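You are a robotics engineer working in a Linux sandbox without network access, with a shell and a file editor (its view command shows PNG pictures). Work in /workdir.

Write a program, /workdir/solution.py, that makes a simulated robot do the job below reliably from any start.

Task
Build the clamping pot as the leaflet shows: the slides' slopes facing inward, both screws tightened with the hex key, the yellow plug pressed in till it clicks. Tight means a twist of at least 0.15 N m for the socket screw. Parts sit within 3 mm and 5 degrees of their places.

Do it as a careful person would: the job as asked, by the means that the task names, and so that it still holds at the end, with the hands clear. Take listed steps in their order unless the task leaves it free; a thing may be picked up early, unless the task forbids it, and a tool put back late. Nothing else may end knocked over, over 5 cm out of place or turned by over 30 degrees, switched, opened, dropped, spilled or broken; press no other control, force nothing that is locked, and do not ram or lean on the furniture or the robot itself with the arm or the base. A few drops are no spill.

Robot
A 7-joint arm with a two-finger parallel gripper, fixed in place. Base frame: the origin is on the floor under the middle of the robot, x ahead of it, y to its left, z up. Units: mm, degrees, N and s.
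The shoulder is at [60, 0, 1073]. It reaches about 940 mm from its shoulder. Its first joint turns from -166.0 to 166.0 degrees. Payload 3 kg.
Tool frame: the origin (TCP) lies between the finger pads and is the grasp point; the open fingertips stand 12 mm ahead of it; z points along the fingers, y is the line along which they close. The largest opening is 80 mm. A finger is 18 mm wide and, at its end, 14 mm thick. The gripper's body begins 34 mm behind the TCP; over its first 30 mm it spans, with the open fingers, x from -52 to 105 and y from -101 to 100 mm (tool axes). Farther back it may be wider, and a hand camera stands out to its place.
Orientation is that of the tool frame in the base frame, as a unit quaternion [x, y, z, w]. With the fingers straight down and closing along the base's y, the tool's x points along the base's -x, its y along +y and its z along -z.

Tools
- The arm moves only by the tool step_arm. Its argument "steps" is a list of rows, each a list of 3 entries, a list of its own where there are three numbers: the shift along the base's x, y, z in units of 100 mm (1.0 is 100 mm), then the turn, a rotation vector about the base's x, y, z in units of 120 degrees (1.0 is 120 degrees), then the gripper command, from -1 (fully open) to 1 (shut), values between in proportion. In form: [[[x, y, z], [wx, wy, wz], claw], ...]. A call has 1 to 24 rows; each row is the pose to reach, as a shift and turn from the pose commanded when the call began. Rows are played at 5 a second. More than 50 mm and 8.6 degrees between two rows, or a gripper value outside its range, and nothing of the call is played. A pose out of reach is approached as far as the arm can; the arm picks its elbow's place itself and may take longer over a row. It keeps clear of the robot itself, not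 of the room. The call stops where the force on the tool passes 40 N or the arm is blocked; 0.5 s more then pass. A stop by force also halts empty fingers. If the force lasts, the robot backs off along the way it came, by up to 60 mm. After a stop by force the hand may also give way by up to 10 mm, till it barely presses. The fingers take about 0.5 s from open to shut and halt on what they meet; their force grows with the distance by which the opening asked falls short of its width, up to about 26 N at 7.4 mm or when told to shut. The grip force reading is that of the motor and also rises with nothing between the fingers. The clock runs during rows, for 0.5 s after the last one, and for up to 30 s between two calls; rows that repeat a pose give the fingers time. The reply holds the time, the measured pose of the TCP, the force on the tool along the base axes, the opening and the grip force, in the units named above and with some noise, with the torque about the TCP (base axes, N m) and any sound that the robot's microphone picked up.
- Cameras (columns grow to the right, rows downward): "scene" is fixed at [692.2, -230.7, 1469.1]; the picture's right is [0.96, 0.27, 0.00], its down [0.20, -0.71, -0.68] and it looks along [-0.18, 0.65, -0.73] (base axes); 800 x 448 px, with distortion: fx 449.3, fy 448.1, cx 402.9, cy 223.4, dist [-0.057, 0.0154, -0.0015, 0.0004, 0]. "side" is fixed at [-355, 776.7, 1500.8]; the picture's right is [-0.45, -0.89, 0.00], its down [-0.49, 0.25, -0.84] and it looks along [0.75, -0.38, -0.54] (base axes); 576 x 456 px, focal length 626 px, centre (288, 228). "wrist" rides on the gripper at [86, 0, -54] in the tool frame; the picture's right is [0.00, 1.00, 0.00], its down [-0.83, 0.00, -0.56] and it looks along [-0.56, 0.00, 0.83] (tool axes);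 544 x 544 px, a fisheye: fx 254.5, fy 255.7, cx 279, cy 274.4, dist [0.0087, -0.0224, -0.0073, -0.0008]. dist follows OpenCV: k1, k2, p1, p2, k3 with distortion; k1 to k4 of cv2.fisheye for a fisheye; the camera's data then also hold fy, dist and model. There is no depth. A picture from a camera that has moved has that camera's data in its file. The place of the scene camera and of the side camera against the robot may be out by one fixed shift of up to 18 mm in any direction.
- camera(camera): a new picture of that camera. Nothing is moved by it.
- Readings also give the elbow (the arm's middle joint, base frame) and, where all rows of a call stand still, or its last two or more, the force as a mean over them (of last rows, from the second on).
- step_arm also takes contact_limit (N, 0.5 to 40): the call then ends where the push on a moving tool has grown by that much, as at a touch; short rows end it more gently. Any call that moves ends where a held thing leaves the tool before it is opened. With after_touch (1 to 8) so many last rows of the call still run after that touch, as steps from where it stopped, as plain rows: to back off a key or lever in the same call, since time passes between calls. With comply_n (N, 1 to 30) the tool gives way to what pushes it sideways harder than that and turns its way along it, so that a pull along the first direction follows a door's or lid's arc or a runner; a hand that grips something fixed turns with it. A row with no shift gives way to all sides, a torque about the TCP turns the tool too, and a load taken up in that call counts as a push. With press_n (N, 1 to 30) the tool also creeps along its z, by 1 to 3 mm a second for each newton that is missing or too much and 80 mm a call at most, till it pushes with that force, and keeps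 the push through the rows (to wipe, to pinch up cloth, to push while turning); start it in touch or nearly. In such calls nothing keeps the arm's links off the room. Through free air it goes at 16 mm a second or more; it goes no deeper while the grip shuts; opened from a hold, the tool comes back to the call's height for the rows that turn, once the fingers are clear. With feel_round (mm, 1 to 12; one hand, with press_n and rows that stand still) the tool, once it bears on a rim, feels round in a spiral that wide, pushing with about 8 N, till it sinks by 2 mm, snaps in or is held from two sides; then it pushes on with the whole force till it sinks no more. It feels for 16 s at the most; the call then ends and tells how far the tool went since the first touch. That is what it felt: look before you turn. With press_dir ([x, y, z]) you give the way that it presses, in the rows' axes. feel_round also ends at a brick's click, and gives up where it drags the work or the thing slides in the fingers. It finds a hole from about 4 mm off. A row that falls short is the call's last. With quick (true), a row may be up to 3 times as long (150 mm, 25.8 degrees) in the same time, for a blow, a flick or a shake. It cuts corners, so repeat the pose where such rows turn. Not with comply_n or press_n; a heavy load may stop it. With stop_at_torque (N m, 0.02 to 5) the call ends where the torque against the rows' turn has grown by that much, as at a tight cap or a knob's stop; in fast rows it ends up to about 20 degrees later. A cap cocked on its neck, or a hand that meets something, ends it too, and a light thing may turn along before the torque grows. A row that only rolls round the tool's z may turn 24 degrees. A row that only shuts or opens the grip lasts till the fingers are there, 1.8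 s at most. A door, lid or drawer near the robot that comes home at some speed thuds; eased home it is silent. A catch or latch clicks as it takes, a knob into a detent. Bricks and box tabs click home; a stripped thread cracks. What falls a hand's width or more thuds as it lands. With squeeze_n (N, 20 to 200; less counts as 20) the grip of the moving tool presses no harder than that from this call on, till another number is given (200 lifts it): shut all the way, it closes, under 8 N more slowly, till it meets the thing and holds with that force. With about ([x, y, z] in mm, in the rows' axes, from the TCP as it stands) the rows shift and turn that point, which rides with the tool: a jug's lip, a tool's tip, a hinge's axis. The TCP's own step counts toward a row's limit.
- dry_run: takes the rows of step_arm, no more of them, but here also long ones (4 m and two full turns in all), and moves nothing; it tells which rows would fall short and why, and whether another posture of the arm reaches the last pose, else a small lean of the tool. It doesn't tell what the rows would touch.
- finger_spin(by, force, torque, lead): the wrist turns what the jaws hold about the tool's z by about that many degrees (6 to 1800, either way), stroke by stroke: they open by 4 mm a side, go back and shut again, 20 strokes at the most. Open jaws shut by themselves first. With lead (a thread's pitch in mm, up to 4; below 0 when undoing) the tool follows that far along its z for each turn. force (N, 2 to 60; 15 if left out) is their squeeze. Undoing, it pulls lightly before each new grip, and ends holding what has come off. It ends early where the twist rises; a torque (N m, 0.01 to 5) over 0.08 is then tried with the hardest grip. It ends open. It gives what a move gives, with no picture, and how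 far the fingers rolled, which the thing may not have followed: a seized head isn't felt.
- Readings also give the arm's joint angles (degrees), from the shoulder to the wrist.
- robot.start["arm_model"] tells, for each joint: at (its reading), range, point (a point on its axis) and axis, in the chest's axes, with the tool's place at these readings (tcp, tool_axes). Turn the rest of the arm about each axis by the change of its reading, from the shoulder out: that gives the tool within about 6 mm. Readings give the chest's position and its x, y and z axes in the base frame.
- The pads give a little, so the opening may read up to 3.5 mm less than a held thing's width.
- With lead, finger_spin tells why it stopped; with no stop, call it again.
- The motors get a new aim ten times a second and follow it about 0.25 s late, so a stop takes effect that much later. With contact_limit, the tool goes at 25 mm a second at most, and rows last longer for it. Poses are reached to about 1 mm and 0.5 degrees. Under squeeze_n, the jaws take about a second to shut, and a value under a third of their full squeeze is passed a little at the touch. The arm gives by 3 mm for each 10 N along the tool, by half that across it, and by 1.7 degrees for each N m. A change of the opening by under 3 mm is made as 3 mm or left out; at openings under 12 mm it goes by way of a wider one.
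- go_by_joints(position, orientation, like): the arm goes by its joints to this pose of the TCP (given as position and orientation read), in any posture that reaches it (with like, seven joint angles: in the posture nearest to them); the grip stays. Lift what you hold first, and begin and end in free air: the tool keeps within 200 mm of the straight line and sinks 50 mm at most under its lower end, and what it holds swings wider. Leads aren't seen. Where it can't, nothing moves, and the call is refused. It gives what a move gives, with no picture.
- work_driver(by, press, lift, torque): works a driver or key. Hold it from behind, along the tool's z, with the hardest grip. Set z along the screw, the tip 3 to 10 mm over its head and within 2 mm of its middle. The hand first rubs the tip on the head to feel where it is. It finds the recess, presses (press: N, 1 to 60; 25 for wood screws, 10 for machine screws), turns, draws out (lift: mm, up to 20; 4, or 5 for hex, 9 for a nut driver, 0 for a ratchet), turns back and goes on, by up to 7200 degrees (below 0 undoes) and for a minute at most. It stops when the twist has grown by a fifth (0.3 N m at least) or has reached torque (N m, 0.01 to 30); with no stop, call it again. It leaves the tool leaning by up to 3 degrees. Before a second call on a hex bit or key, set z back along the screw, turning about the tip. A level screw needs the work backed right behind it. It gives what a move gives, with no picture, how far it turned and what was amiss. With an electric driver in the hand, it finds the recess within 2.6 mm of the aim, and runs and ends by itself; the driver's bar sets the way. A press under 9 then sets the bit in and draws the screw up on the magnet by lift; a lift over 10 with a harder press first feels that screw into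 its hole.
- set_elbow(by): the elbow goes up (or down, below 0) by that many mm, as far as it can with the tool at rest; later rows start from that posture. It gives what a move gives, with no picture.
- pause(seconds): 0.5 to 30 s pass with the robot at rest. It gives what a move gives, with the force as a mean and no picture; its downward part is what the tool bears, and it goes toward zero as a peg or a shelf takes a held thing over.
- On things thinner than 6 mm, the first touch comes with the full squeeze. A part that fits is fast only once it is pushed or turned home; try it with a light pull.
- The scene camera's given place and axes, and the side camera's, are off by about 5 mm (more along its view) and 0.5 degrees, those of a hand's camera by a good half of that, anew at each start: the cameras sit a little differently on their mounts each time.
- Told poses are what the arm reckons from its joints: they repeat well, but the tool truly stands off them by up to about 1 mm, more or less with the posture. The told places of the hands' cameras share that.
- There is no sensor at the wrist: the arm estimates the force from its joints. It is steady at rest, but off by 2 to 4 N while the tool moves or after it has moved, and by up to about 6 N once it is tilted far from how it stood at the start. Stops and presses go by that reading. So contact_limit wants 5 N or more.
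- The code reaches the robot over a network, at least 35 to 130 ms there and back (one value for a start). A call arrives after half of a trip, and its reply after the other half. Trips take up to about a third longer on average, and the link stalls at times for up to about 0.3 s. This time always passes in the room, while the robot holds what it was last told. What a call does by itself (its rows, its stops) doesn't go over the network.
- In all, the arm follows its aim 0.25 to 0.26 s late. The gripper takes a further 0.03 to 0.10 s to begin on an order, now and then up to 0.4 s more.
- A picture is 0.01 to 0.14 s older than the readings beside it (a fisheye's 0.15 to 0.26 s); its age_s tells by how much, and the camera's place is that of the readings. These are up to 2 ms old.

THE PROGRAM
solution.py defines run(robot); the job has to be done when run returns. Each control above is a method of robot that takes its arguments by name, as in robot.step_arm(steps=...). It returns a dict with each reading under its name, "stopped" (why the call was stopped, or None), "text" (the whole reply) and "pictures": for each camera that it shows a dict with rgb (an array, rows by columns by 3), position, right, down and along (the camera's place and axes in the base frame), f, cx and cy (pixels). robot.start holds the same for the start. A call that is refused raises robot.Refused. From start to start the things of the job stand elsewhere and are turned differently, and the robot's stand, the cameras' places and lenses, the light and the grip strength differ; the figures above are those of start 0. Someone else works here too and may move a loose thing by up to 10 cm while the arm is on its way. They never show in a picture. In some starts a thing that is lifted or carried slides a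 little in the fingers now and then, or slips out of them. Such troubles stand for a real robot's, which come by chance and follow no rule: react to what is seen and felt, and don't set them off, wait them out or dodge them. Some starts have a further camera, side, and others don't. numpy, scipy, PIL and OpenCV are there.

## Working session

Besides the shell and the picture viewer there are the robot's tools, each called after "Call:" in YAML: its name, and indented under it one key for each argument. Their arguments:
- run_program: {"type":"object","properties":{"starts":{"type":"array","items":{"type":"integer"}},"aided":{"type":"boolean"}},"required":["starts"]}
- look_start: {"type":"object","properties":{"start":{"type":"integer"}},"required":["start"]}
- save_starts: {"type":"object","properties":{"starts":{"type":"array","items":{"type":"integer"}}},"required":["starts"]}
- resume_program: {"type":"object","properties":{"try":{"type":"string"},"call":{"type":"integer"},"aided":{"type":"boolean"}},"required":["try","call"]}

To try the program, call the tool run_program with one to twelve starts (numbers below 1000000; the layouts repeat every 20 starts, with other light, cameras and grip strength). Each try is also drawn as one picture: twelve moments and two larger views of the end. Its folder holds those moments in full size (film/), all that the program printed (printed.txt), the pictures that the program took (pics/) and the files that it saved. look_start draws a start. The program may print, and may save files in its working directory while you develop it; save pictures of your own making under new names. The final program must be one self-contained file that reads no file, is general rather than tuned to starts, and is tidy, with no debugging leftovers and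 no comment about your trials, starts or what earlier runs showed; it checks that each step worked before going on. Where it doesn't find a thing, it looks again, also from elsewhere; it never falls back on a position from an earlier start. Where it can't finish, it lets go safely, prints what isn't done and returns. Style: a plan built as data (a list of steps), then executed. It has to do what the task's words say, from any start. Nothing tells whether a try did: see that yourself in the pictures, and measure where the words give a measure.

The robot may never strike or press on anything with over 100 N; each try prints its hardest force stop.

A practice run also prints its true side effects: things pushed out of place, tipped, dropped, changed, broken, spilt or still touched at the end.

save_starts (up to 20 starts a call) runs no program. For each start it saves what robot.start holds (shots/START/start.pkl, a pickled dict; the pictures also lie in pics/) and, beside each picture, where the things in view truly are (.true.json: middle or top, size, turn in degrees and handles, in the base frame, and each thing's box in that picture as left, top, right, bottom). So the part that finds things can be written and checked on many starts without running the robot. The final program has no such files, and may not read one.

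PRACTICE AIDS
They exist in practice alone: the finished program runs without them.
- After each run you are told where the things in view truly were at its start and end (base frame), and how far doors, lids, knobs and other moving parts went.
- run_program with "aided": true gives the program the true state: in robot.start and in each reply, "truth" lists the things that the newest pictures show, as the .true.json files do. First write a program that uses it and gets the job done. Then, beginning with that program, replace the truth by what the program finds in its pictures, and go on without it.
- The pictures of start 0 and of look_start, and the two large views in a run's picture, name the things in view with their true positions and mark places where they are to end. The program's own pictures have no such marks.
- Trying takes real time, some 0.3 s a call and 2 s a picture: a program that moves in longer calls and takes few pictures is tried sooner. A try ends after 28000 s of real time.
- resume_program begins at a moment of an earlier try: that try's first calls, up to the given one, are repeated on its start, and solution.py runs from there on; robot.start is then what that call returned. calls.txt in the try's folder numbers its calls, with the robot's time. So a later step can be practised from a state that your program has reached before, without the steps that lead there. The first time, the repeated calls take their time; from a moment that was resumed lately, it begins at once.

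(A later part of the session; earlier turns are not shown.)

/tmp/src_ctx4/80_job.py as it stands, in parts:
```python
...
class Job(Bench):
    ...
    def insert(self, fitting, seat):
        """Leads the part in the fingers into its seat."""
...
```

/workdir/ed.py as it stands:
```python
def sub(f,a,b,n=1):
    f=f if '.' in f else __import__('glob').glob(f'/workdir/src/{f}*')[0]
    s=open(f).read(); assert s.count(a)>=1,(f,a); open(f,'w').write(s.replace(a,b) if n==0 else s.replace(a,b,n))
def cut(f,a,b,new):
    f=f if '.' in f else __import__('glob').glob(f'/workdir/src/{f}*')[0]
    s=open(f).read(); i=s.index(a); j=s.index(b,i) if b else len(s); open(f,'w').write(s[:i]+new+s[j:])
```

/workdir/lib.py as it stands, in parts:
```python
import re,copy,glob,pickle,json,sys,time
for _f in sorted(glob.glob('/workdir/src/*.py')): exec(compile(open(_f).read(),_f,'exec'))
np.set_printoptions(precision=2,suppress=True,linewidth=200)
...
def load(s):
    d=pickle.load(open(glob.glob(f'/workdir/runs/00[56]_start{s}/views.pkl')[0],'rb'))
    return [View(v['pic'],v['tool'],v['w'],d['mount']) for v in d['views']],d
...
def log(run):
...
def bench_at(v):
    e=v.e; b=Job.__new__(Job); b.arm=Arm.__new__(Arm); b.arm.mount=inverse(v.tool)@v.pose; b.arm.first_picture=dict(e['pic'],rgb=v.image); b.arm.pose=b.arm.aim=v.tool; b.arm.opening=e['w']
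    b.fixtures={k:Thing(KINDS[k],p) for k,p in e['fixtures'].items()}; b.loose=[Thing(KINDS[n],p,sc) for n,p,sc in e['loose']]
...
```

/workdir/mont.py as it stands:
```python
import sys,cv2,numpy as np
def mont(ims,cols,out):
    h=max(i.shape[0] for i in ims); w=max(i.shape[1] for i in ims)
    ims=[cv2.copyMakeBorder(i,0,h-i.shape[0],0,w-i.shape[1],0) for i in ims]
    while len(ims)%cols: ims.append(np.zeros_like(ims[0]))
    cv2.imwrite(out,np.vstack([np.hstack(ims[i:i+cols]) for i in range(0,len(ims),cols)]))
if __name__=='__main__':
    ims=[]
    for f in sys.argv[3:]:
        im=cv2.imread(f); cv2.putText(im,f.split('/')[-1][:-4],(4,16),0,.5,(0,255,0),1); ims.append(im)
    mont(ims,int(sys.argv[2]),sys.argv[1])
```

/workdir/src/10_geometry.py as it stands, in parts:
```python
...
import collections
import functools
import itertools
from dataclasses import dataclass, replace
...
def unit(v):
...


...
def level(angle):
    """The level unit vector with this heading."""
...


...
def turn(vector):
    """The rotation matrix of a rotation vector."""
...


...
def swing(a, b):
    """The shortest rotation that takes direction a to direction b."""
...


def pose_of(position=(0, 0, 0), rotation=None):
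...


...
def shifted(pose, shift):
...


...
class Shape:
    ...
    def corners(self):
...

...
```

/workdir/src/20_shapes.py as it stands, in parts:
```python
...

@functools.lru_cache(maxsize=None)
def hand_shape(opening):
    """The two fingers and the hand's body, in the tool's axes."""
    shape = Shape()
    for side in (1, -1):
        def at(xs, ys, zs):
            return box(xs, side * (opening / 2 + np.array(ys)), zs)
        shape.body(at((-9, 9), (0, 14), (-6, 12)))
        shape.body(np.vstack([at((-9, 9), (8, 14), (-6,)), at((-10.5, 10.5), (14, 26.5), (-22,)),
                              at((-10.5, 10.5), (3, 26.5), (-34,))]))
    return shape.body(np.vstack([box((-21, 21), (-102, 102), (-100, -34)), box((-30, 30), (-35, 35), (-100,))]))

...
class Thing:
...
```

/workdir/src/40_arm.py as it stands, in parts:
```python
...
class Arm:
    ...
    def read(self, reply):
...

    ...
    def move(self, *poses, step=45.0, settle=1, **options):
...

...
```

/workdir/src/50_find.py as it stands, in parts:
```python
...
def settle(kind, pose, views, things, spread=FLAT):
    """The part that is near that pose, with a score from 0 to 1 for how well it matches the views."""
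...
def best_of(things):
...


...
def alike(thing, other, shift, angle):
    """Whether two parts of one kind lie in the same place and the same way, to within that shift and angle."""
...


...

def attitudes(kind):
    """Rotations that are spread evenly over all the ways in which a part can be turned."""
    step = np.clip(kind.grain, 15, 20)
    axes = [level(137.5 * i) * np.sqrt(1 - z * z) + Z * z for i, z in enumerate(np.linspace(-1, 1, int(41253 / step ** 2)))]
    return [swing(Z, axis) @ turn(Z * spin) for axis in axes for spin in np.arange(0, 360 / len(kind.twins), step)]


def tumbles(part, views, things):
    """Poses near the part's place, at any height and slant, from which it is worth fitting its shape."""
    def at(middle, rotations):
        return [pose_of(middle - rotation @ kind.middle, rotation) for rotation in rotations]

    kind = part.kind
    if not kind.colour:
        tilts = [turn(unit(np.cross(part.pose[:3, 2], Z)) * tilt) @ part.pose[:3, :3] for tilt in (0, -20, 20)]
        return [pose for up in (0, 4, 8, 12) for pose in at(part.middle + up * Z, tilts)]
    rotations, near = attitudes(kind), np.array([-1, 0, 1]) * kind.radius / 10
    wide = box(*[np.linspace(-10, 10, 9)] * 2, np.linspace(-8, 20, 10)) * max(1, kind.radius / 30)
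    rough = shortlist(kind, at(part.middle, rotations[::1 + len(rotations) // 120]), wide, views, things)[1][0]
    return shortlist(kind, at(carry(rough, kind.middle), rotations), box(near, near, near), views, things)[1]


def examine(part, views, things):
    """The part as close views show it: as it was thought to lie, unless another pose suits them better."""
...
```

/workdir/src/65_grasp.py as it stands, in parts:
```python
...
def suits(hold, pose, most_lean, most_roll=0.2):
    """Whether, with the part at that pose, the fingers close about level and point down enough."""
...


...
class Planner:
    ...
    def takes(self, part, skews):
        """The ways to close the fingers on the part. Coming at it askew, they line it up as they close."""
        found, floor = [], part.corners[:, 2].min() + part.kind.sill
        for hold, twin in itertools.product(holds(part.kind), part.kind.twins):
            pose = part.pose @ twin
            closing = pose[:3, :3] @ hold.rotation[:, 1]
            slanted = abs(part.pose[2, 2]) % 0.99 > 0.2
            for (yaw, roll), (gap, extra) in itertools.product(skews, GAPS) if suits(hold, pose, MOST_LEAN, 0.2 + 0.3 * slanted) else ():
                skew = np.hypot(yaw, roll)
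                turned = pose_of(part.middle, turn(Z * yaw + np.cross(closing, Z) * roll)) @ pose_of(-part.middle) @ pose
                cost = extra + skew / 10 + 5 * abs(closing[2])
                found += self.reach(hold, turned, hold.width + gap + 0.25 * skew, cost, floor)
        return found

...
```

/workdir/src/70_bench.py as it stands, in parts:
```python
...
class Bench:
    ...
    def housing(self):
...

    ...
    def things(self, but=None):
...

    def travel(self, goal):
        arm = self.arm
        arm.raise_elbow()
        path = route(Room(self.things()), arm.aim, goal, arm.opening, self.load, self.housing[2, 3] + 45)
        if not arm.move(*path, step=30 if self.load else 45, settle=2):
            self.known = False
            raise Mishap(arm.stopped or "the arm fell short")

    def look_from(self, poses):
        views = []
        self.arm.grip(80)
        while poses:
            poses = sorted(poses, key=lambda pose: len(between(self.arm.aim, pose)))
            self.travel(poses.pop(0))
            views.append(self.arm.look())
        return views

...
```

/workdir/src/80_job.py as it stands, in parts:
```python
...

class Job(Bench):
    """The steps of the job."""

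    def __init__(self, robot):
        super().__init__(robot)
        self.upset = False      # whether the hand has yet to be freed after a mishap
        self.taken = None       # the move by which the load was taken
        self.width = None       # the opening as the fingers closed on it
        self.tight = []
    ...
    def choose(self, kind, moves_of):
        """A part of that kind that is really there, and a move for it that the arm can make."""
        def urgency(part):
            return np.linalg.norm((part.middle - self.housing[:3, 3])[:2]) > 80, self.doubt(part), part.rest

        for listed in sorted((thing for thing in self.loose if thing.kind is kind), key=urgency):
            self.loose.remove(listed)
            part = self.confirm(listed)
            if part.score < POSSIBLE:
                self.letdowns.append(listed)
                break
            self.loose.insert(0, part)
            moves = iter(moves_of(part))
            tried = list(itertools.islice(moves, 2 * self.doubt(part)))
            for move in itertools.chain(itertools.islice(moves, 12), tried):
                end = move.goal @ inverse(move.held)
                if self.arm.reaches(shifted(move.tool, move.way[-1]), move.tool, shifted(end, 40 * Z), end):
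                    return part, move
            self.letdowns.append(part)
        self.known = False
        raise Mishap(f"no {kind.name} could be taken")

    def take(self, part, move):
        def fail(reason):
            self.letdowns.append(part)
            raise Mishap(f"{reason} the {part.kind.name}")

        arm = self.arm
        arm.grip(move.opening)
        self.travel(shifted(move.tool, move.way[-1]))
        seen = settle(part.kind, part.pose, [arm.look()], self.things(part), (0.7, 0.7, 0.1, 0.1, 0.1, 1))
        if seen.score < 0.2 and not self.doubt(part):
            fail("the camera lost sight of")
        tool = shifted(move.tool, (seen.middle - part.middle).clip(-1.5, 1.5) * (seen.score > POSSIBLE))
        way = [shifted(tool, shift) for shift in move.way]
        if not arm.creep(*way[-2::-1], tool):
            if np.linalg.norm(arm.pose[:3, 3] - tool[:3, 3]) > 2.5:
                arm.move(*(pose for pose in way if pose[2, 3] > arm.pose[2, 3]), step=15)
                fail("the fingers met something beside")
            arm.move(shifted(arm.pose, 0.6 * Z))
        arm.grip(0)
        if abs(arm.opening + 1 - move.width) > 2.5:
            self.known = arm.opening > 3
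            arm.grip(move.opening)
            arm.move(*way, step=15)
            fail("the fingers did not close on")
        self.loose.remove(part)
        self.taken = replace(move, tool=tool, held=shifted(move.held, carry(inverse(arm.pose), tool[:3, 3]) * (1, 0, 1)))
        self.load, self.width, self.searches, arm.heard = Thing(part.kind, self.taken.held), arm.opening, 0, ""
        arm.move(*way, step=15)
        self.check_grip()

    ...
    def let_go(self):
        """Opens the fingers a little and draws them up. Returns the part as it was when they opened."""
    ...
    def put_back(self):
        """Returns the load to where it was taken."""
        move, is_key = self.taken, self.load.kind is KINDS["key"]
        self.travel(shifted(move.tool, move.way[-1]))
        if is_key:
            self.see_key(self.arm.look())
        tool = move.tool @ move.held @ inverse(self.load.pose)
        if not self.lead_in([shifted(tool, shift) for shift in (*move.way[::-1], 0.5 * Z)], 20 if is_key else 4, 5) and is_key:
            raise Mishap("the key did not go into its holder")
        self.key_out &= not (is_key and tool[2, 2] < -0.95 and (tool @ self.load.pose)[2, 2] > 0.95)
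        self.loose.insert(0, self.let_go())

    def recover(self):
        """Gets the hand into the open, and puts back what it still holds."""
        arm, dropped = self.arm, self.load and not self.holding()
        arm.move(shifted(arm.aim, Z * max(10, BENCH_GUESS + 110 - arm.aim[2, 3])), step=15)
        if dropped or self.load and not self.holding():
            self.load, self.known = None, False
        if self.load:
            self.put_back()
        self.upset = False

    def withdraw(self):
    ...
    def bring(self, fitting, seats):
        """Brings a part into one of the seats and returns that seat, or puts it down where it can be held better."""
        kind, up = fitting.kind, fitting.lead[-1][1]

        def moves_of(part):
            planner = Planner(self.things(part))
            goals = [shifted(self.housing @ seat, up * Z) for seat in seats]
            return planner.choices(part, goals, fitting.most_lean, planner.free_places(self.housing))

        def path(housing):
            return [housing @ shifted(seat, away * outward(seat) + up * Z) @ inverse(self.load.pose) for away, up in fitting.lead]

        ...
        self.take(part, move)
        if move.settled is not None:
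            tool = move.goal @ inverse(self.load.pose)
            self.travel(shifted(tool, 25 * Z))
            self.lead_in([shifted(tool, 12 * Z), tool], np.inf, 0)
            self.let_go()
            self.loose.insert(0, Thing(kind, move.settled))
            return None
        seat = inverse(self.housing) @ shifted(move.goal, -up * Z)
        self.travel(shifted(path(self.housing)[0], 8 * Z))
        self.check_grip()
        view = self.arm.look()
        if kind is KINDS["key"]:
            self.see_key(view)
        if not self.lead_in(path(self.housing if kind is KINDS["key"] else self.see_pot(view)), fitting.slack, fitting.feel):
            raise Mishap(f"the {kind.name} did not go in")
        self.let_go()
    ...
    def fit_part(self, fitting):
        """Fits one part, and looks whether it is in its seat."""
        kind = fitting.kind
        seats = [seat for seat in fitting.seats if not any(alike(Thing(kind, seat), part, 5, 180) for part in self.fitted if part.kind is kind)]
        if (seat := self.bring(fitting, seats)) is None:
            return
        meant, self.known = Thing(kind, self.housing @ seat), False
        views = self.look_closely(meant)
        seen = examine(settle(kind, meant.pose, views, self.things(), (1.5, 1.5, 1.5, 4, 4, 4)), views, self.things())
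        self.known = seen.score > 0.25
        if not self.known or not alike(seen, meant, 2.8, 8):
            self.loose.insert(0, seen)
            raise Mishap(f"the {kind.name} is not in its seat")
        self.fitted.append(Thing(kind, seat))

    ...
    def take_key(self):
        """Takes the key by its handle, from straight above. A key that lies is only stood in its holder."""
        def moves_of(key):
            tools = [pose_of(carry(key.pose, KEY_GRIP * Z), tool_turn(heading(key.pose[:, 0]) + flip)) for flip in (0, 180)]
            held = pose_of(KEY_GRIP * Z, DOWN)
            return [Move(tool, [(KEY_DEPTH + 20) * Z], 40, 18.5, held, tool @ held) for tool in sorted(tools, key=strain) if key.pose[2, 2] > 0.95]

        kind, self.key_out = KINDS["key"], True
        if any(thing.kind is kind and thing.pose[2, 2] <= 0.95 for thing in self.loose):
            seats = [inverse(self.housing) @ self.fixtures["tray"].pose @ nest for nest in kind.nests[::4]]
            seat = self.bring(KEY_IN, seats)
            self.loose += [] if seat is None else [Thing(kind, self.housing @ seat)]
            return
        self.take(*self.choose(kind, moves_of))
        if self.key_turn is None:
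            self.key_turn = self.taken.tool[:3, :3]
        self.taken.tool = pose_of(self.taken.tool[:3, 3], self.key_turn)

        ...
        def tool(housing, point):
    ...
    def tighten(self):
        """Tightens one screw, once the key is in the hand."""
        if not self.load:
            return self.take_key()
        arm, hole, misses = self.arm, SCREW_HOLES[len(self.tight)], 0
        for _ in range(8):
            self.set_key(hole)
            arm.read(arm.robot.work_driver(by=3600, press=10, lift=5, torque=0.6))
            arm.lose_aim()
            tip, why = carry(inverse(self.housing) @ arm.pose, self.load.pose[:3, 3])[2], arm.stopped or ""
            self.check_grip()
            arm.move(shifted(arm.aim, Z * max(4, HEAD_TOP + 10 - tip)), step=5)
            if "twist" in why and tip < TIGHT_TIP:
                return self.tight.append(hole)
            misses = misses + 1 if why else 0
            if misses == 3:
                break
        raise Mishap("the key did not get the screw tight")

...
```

```bash
cd /workdir && cat > /tmp/e.py <<'E'
import sys; sys.path.insert(0,'/workdir')
from ed import *
sub('65','''            slanted = abs(part.pose[2, 2]) % 0.99 > 0.2
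            for (yaw, roll), (gap, extra) in itertools.product(skews, GAPS) if suits(hold, pose, MOST_LEAN, 0.2 + 0.3 * slanted) else ():
''','''            for (yaw, roll), (gap, extra) in itertools.product(skews, GAPS) if suits(hold, pose, MOST_LEAN, most_roll) else ():
''')
sub('65','''        found, floor = [], part.corners[:, 2].min() + part.kind.sill
''','''        found, floor, most_roll = [], part.corners[:, 2].min() + part.kind.sill, 0.5 if skews is ASKEW else 0.2
''')
sub('80','''            fail("the camera lost sight of")''','''            self.known = False
            fail("the camera lost sight of")''')
sub('80','''        self.key_out &= not (is_key and tool[2, 2] < -0.95 and (tool @ self.load.pose)[2, 2] > 0.95)
        self.loose.insert(0, self.let_go())
''','''        part = self.let_go()
        self.loose.insert(0, part)
        self.key_out &= not (is_key and stands(part))
''')
sub('80','''            self.put_back()
        self.upset = False''','''            self.put_back()
            self.letdowns.append(self.loose[0])
        self.upset = False''')
sub('80','''class Job(Bench):''','''def stands(part):
    return part.pose[2, 2] > 0.95


class Job(Bench):''')
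sub('80','if key.pose[2, 2] > 0.95]','if stands(key)]')
sub('80','thing.pose[2, 2] <= 0.95','not stands(thing)')
sub('80','self.known = seen.score > 0.25','self.known = seen.score > 0.15')
sub('80','''        kind, up = fitting.kind, fitting.lead[-1][1]
''','''        kind, drop = fitting.kind, fitting.lead[-1][1] * Z
''')
sub('80','shifted(self.housing @ seat, up * Z) for seat in seats]','shifted(self.housing @ seat, drop) for seat in seats]')
sub('80','shifted(move.goal, -up * Z)','shifted(move.goal, -drop)')
sub('80','if "twist" in why and tip','if ("twist" in why or "torque" in why) and tip')
sub('90','''            break
''','''            with contextlib.suppress(Mishap, robot.Refused):
                job.recover()
            break
''')
sub('10','import functools\n','import contextlib\nimport functools\n')
sub('70','''    def travel(self, goal):
''','''    def travel(self, goal, exactly=True):
''')
sub('70','''        if not arm.move(*path, step=30 if self.load else 45, settle=2):
''','''        if not arm.move(*path, step=30 if self.load else 45, settle=2) and (exactly or "out of reach" not in arm.text):
''')
sub('70','self.travel(poses.pop(0))','self.travel(poses.pop(0), exactly=False)')
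E
python /tmp/e.py; grep -rh "out of reach" runs/*/printed.txt | cut -c1-300 | head -3
cat > evalexam.py <<'E'
# replays confirm / inspect looks of aided runs through examine()
exec(open('/workdir/lib.py').read())
from multiprocessing import Pool
cv2.setNumThreads(1)
def groups(V,word):
    out=[]; 
    for i,e in enumerate(V.raw):
        if word in e['tag'] and 'look_from' in e['tag']:
            if out and out[-1][-1]==i-1 and len(out[-1])<3: out[-1].append(i)
            else: out.append([i])
    return out
def one(run):
    V=log(run); res=[]
    for g in groups(V,'inspect'):
        if g[-1]+1>=len(V.raw): continue
        views=[V[i] for i in g]; b=bench_at(views[0]); after=V.raw[g[-1]+1]['fitted']
        if len(after)<=len(b.fitted): continue
        n,p=after[-1]; kind=KINDS[n]; meant=Thing(kind,b.housing@p); t=time.time()
        s=settle(kind,meant.pose,views,b.things(),(1.5,1.5,1.5,4,4,4)); e=examine(s,views,b.things())
        r=best_of(settle(kind,q,views,b.things(),LEANING) for q in tumbles(s,views,b.things()))
        res.append(f"{n[:3]} {s.score*100:.0f}/{r.score*100:.0f}{'' if alike(r,s,2,8) else 'd'}"+('' if e is s else f'>{e.score*100:.0f}')+('' if alike(e,meant,2.8,8) else ' BAD')+f' {time.time()-t:.0f}s')
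        for i in g: V.raw[i].pop('view',None)
    return run+' '+' | '.join(res)
with Pool(2) as p:
    for l in p.imap(one,[d.split('/')[-1] for d in sorted(glob.glob('/workdir/runs/019*'))]): print(l,flush=True)
E
timeout 570 python evalexam.py
```

```text
out of reach, approached as far as the arm can: row 3 (row 3: the arm is stretched; short by 25.0 mm and 0.0 degrees)
[70 #18]   STOP  | out of reach, approached as far as the arm can: row 1 F [-0.7, -0.8, 1.2] w 79.9 at [-104.9, -275.1, 57.5]
[76 #20]   STOP  | out of reach, approached as far as the arm can: row 1 F [0.7, 0.3, 3.1] w 79.9 at [118.3, 71.3, 60.0]
019_start60 bus 53/53 2s | sli 78/78 2s | sli 70/31d 2s | sli 76/54d 2s | sli 81/81 2s | spr 77/82 0s | spr 72/74 1s | spr 68/72 1s | spr 72/78 0s | pin 72/73 0s | pin 72/72 0s | cov 77/8d 3s | scr 58/59 1s | scr 62/62 0s
019_start61 bus 51/52 2s | sli 79/79 2s | sli 73/36d 2s | sli 76/40d 2s
019_start62 bus 49/50 2s | sli 79/80 2s | sli 77/79 2s | sli 83/84 2s | sli 78/78 2s | spr 91/96 1s | spr 79/85 1s | spr 75/79 1s | spr 72/76 0s | pin 72/72 0s | pin 70/69 0s | cov 77/8d 3s | scr 55/58 1s | scr 59/60 1s
019_start63 bus 47/48 2s | sli 75/46d 1s | sli 84/84 2s | sli 73/68 2s | sli 78/77 2s | spr 68/67 1s | spr 74/74 1s | spr 77/80 0s | spr 79/72 1s
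019_start64 bus 53/53 2s | sli 70/70 2s | sli 67/41d 2s | sli 73/73 2s | sli 70/65 2s | spr 80/81 1s | spr 84/49d 1s | spr 79/91 1s | spr 77/81 1s | pin 78/78 0s | pin 62/63 0s | cov 76/93d 3s | scr 65/63 1s | scr 49/49 1s
019_start65 bus 53/54 2s | sli 78/79 2s | sli 67/70 2s | sli 76/53d 2s | sli 74/74 2s | spr 78/75 1s | spr 79/79 1s | spr 74/80 1s | spr 88/90 1s | pin 65/66 0s | pin 79/76 0s | cov 75/10d 3s | scr 61/62 0s | scr 63/63 0s
```

```bash
cd /workdir && python - <<'E'
import sys; sys.path.insert(0,'/workdir')
from ed import *
cut('50','def attitudes(kind):','def tumbles(','''@functools.lru_cache(maxsize=None)
def attitudes(kind):
    """Rotations that are spread evenly over the ways in which a part can lie or lean."""
    step = np.clip(kind.grain, 12, 20)
    axes = [level(137.5 * i) * np.sqrt(1 - z * z) + Z * z for i, z in enumerate(np.linspace(-1, 1, int(41253 / step ** 2)))]
    rotations = [swing(Z, axis) @ turn(Z * spin) for axis in axes for spin in np.arange(0, 360 / len(kind.twins) - 4, step)]
    downs = np.array([twin[:3, :3] @ unit(down) for down, _ in kind.rests for twin in kind.twins])
    return [rotation for rotation in rotations if (downs @ -rotation[2]).max() > 0.7]


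''')
E
cat > evaltumble.py <<'E'
exec(open('/workdir/evalexam.py').read().split('def one')[0])
names=sys.argv[1].split(',')
def one(run):
    V=log(run); res=[]; rng=np.random.default_rng(0)
    for g in groups(V,'confirm'):
        if g[-1]+1>=len(V.raw) or 'take' not in V.raw[g[-1]+1]['tag']: continue
        views=[V[i] for i in g]; v=V[g[-1]+1]; b=bench_at(v)
        part=min(b.loose,key=lambda t:np.linalg.norm((t.middle-v.tool[:3,3])[:2])); kind=part.kind
        if kind.name in names:
            b.loose.remove(part); t=time.time()
            s=Thing(kind,pose_of(part.middle+rng.uniform(-5,5,3)-Z*4-turn(Z*77)@kind.middle,turn(Z*77)),0)
            s.pose=shifted(s.pose,Z*0); r=examine(s,views,b.things())
            res.append(f"{kind.name[:3]} {part.score*100:.0f}/{r.score*100:.0f}{'' if alike(r,part,2,8) else ' BAD%.0f'%np.linalg.norm(r.middle-part.middle)}"+f' {time.time()-t:.0f}s')
        for i in g+[g[-1]+1]: V.raw[i].pop('view',None)
    return run+' '+' | '.join(res)
with Pool(2) as p:
    for l in p.imap(one,[d.split('/')[-1] for d in sorted(glob.glob('/workdir/runs/019*'))]): print(l,flush=True)
E
timeout 570 python evaltumble.py cover,slide,spring,bush,screw,plug
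```

```text
019_start60 bus 42/52 1s | sli 66/63 2s | sli 73/74 1s | sli 71/68 2s | sli 64/65 2s | spr 73/74 1s | spr 70/69 0s | spr 67/66 1s | spr 68/69 1s | spr 41/36 0s | spr 34/35 1s | cov 80/63 BAD0 3s | scr 47/38 BAD2 0s | scr 74/73 1s | scr 62/68 BAD3 1s | plu 78/79 1s
019_start61 bus 45/57 1s | sli 61/60 2s | sli 62/60 1s | sli 74/73 1s | sli 56/58 1s | sli 65/64 2s | sli 65/66 2s | sli 58/58 2s | sli 65/64 2s | sli 63/62 2s | sli 66/66 1s | sli 67/66 1s | sli 66/66 2s | sli 69/69 2s | sli 65/65 1s | sli 65/64 2s | sli 67/66 2s | sli 66/67 1s | sli 64/64 1s | sli 65/64 1s | sli 65/65 1s | sli 65/65 1s | sli 64/64 1s | sli 66/66 2s | sli 66/65 1s
019_start62 bus 44/56 1s | sli 70/70 2s | sli 64/64 2s | sli 70/70 2s | sli 61/57 2s | sli 85/45 BAD0 2s | sli 69/70 2s | sli 57/61 1s | spr 62/61 1s | spr 58/59 0s | spr 36/45 0s | spr 69/68 1s | spr 67/72 0s | spr 32/40 BAD0 1s | cov 78/78 3s | cov 68/77 2s | scr 69/70 1s | scr 62/66 BAD2 0s
019_start63 bus 38/49 1s | bus 49/60 1s | sli 65/65 1s | sli 66/67 2s | sli 61/42 BAD7 2s | sli 54/48 BAD4 2s | sli 64/63 1s | sli 68/84 BAD4 0s | sli 58/55 1s | sli 58/58 2s | sli 66/43 BAD4 1s | spr 62/63 1s | spr 66/68 1s | spr 58/60 1s | spr 75/75 1s
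019_start64 bus 41/52 1s | sli 63/59 1s | sli 69/71 1s | sli 57/60 2s | sli 60/61 1s | sli 70/69 1s | spr 56/38 BAD6 0s | spr 47/50 1s | spr 52/54 1s | spr 57/58 1s | spr 58/60 1s | cov 76/59 BAD0 3s | scr 74/74 0s | scr 72/73 1s
019_start65 bus 42/52 1s | sli 74/72 1s | sli 69/68 1s | sli 67/68 1s | sli 55/51 1s | spr 57/60 0s | spr 36/39 0s | spr 61/64 0s | spr 66/66 0s | spr 57/57 0s | cov 77/77 2s | cov 77/67 2s | scr 47/53 1s | scr 61/70 0s | scr 63/68 0s | scr 39/43 0s | scr 60/62 1s
```

```bash
cd /workdir && ls && wc -l src/*.py
```

```text
__pycache__
build.sh
cache
cam.py
crops.py
dbg.py
dbg2.py
dbg3.py
det.py
dev.py
devrun.py
dims.py
ed.py
evalclose.py
evaldet.py
evalexam.py
evalplan.py
evalstock.py
evaltumble.py
exp.py
fit0.py
keyv.py
kits.pkl
lib.py
m2.py
m6.pkl
mont.py
pics
pinmap.py
pins.py
runs
shots
show.py
solution.py
src
start0
state14.pkl
t1.py
truth.py
truths.json
vw.py
  229 src/10_geometry.py
  222 src/20_shapes.py
  246 src/30_vision.py
  131 src/40_arm.py
  331 src/50_find.py
   61 src/60_reach.py
  203 src/65_grasp.py
  189 src/70_bench.py
  308 src/80_job.py
   67 src/90_plan.py
 1987 total
```

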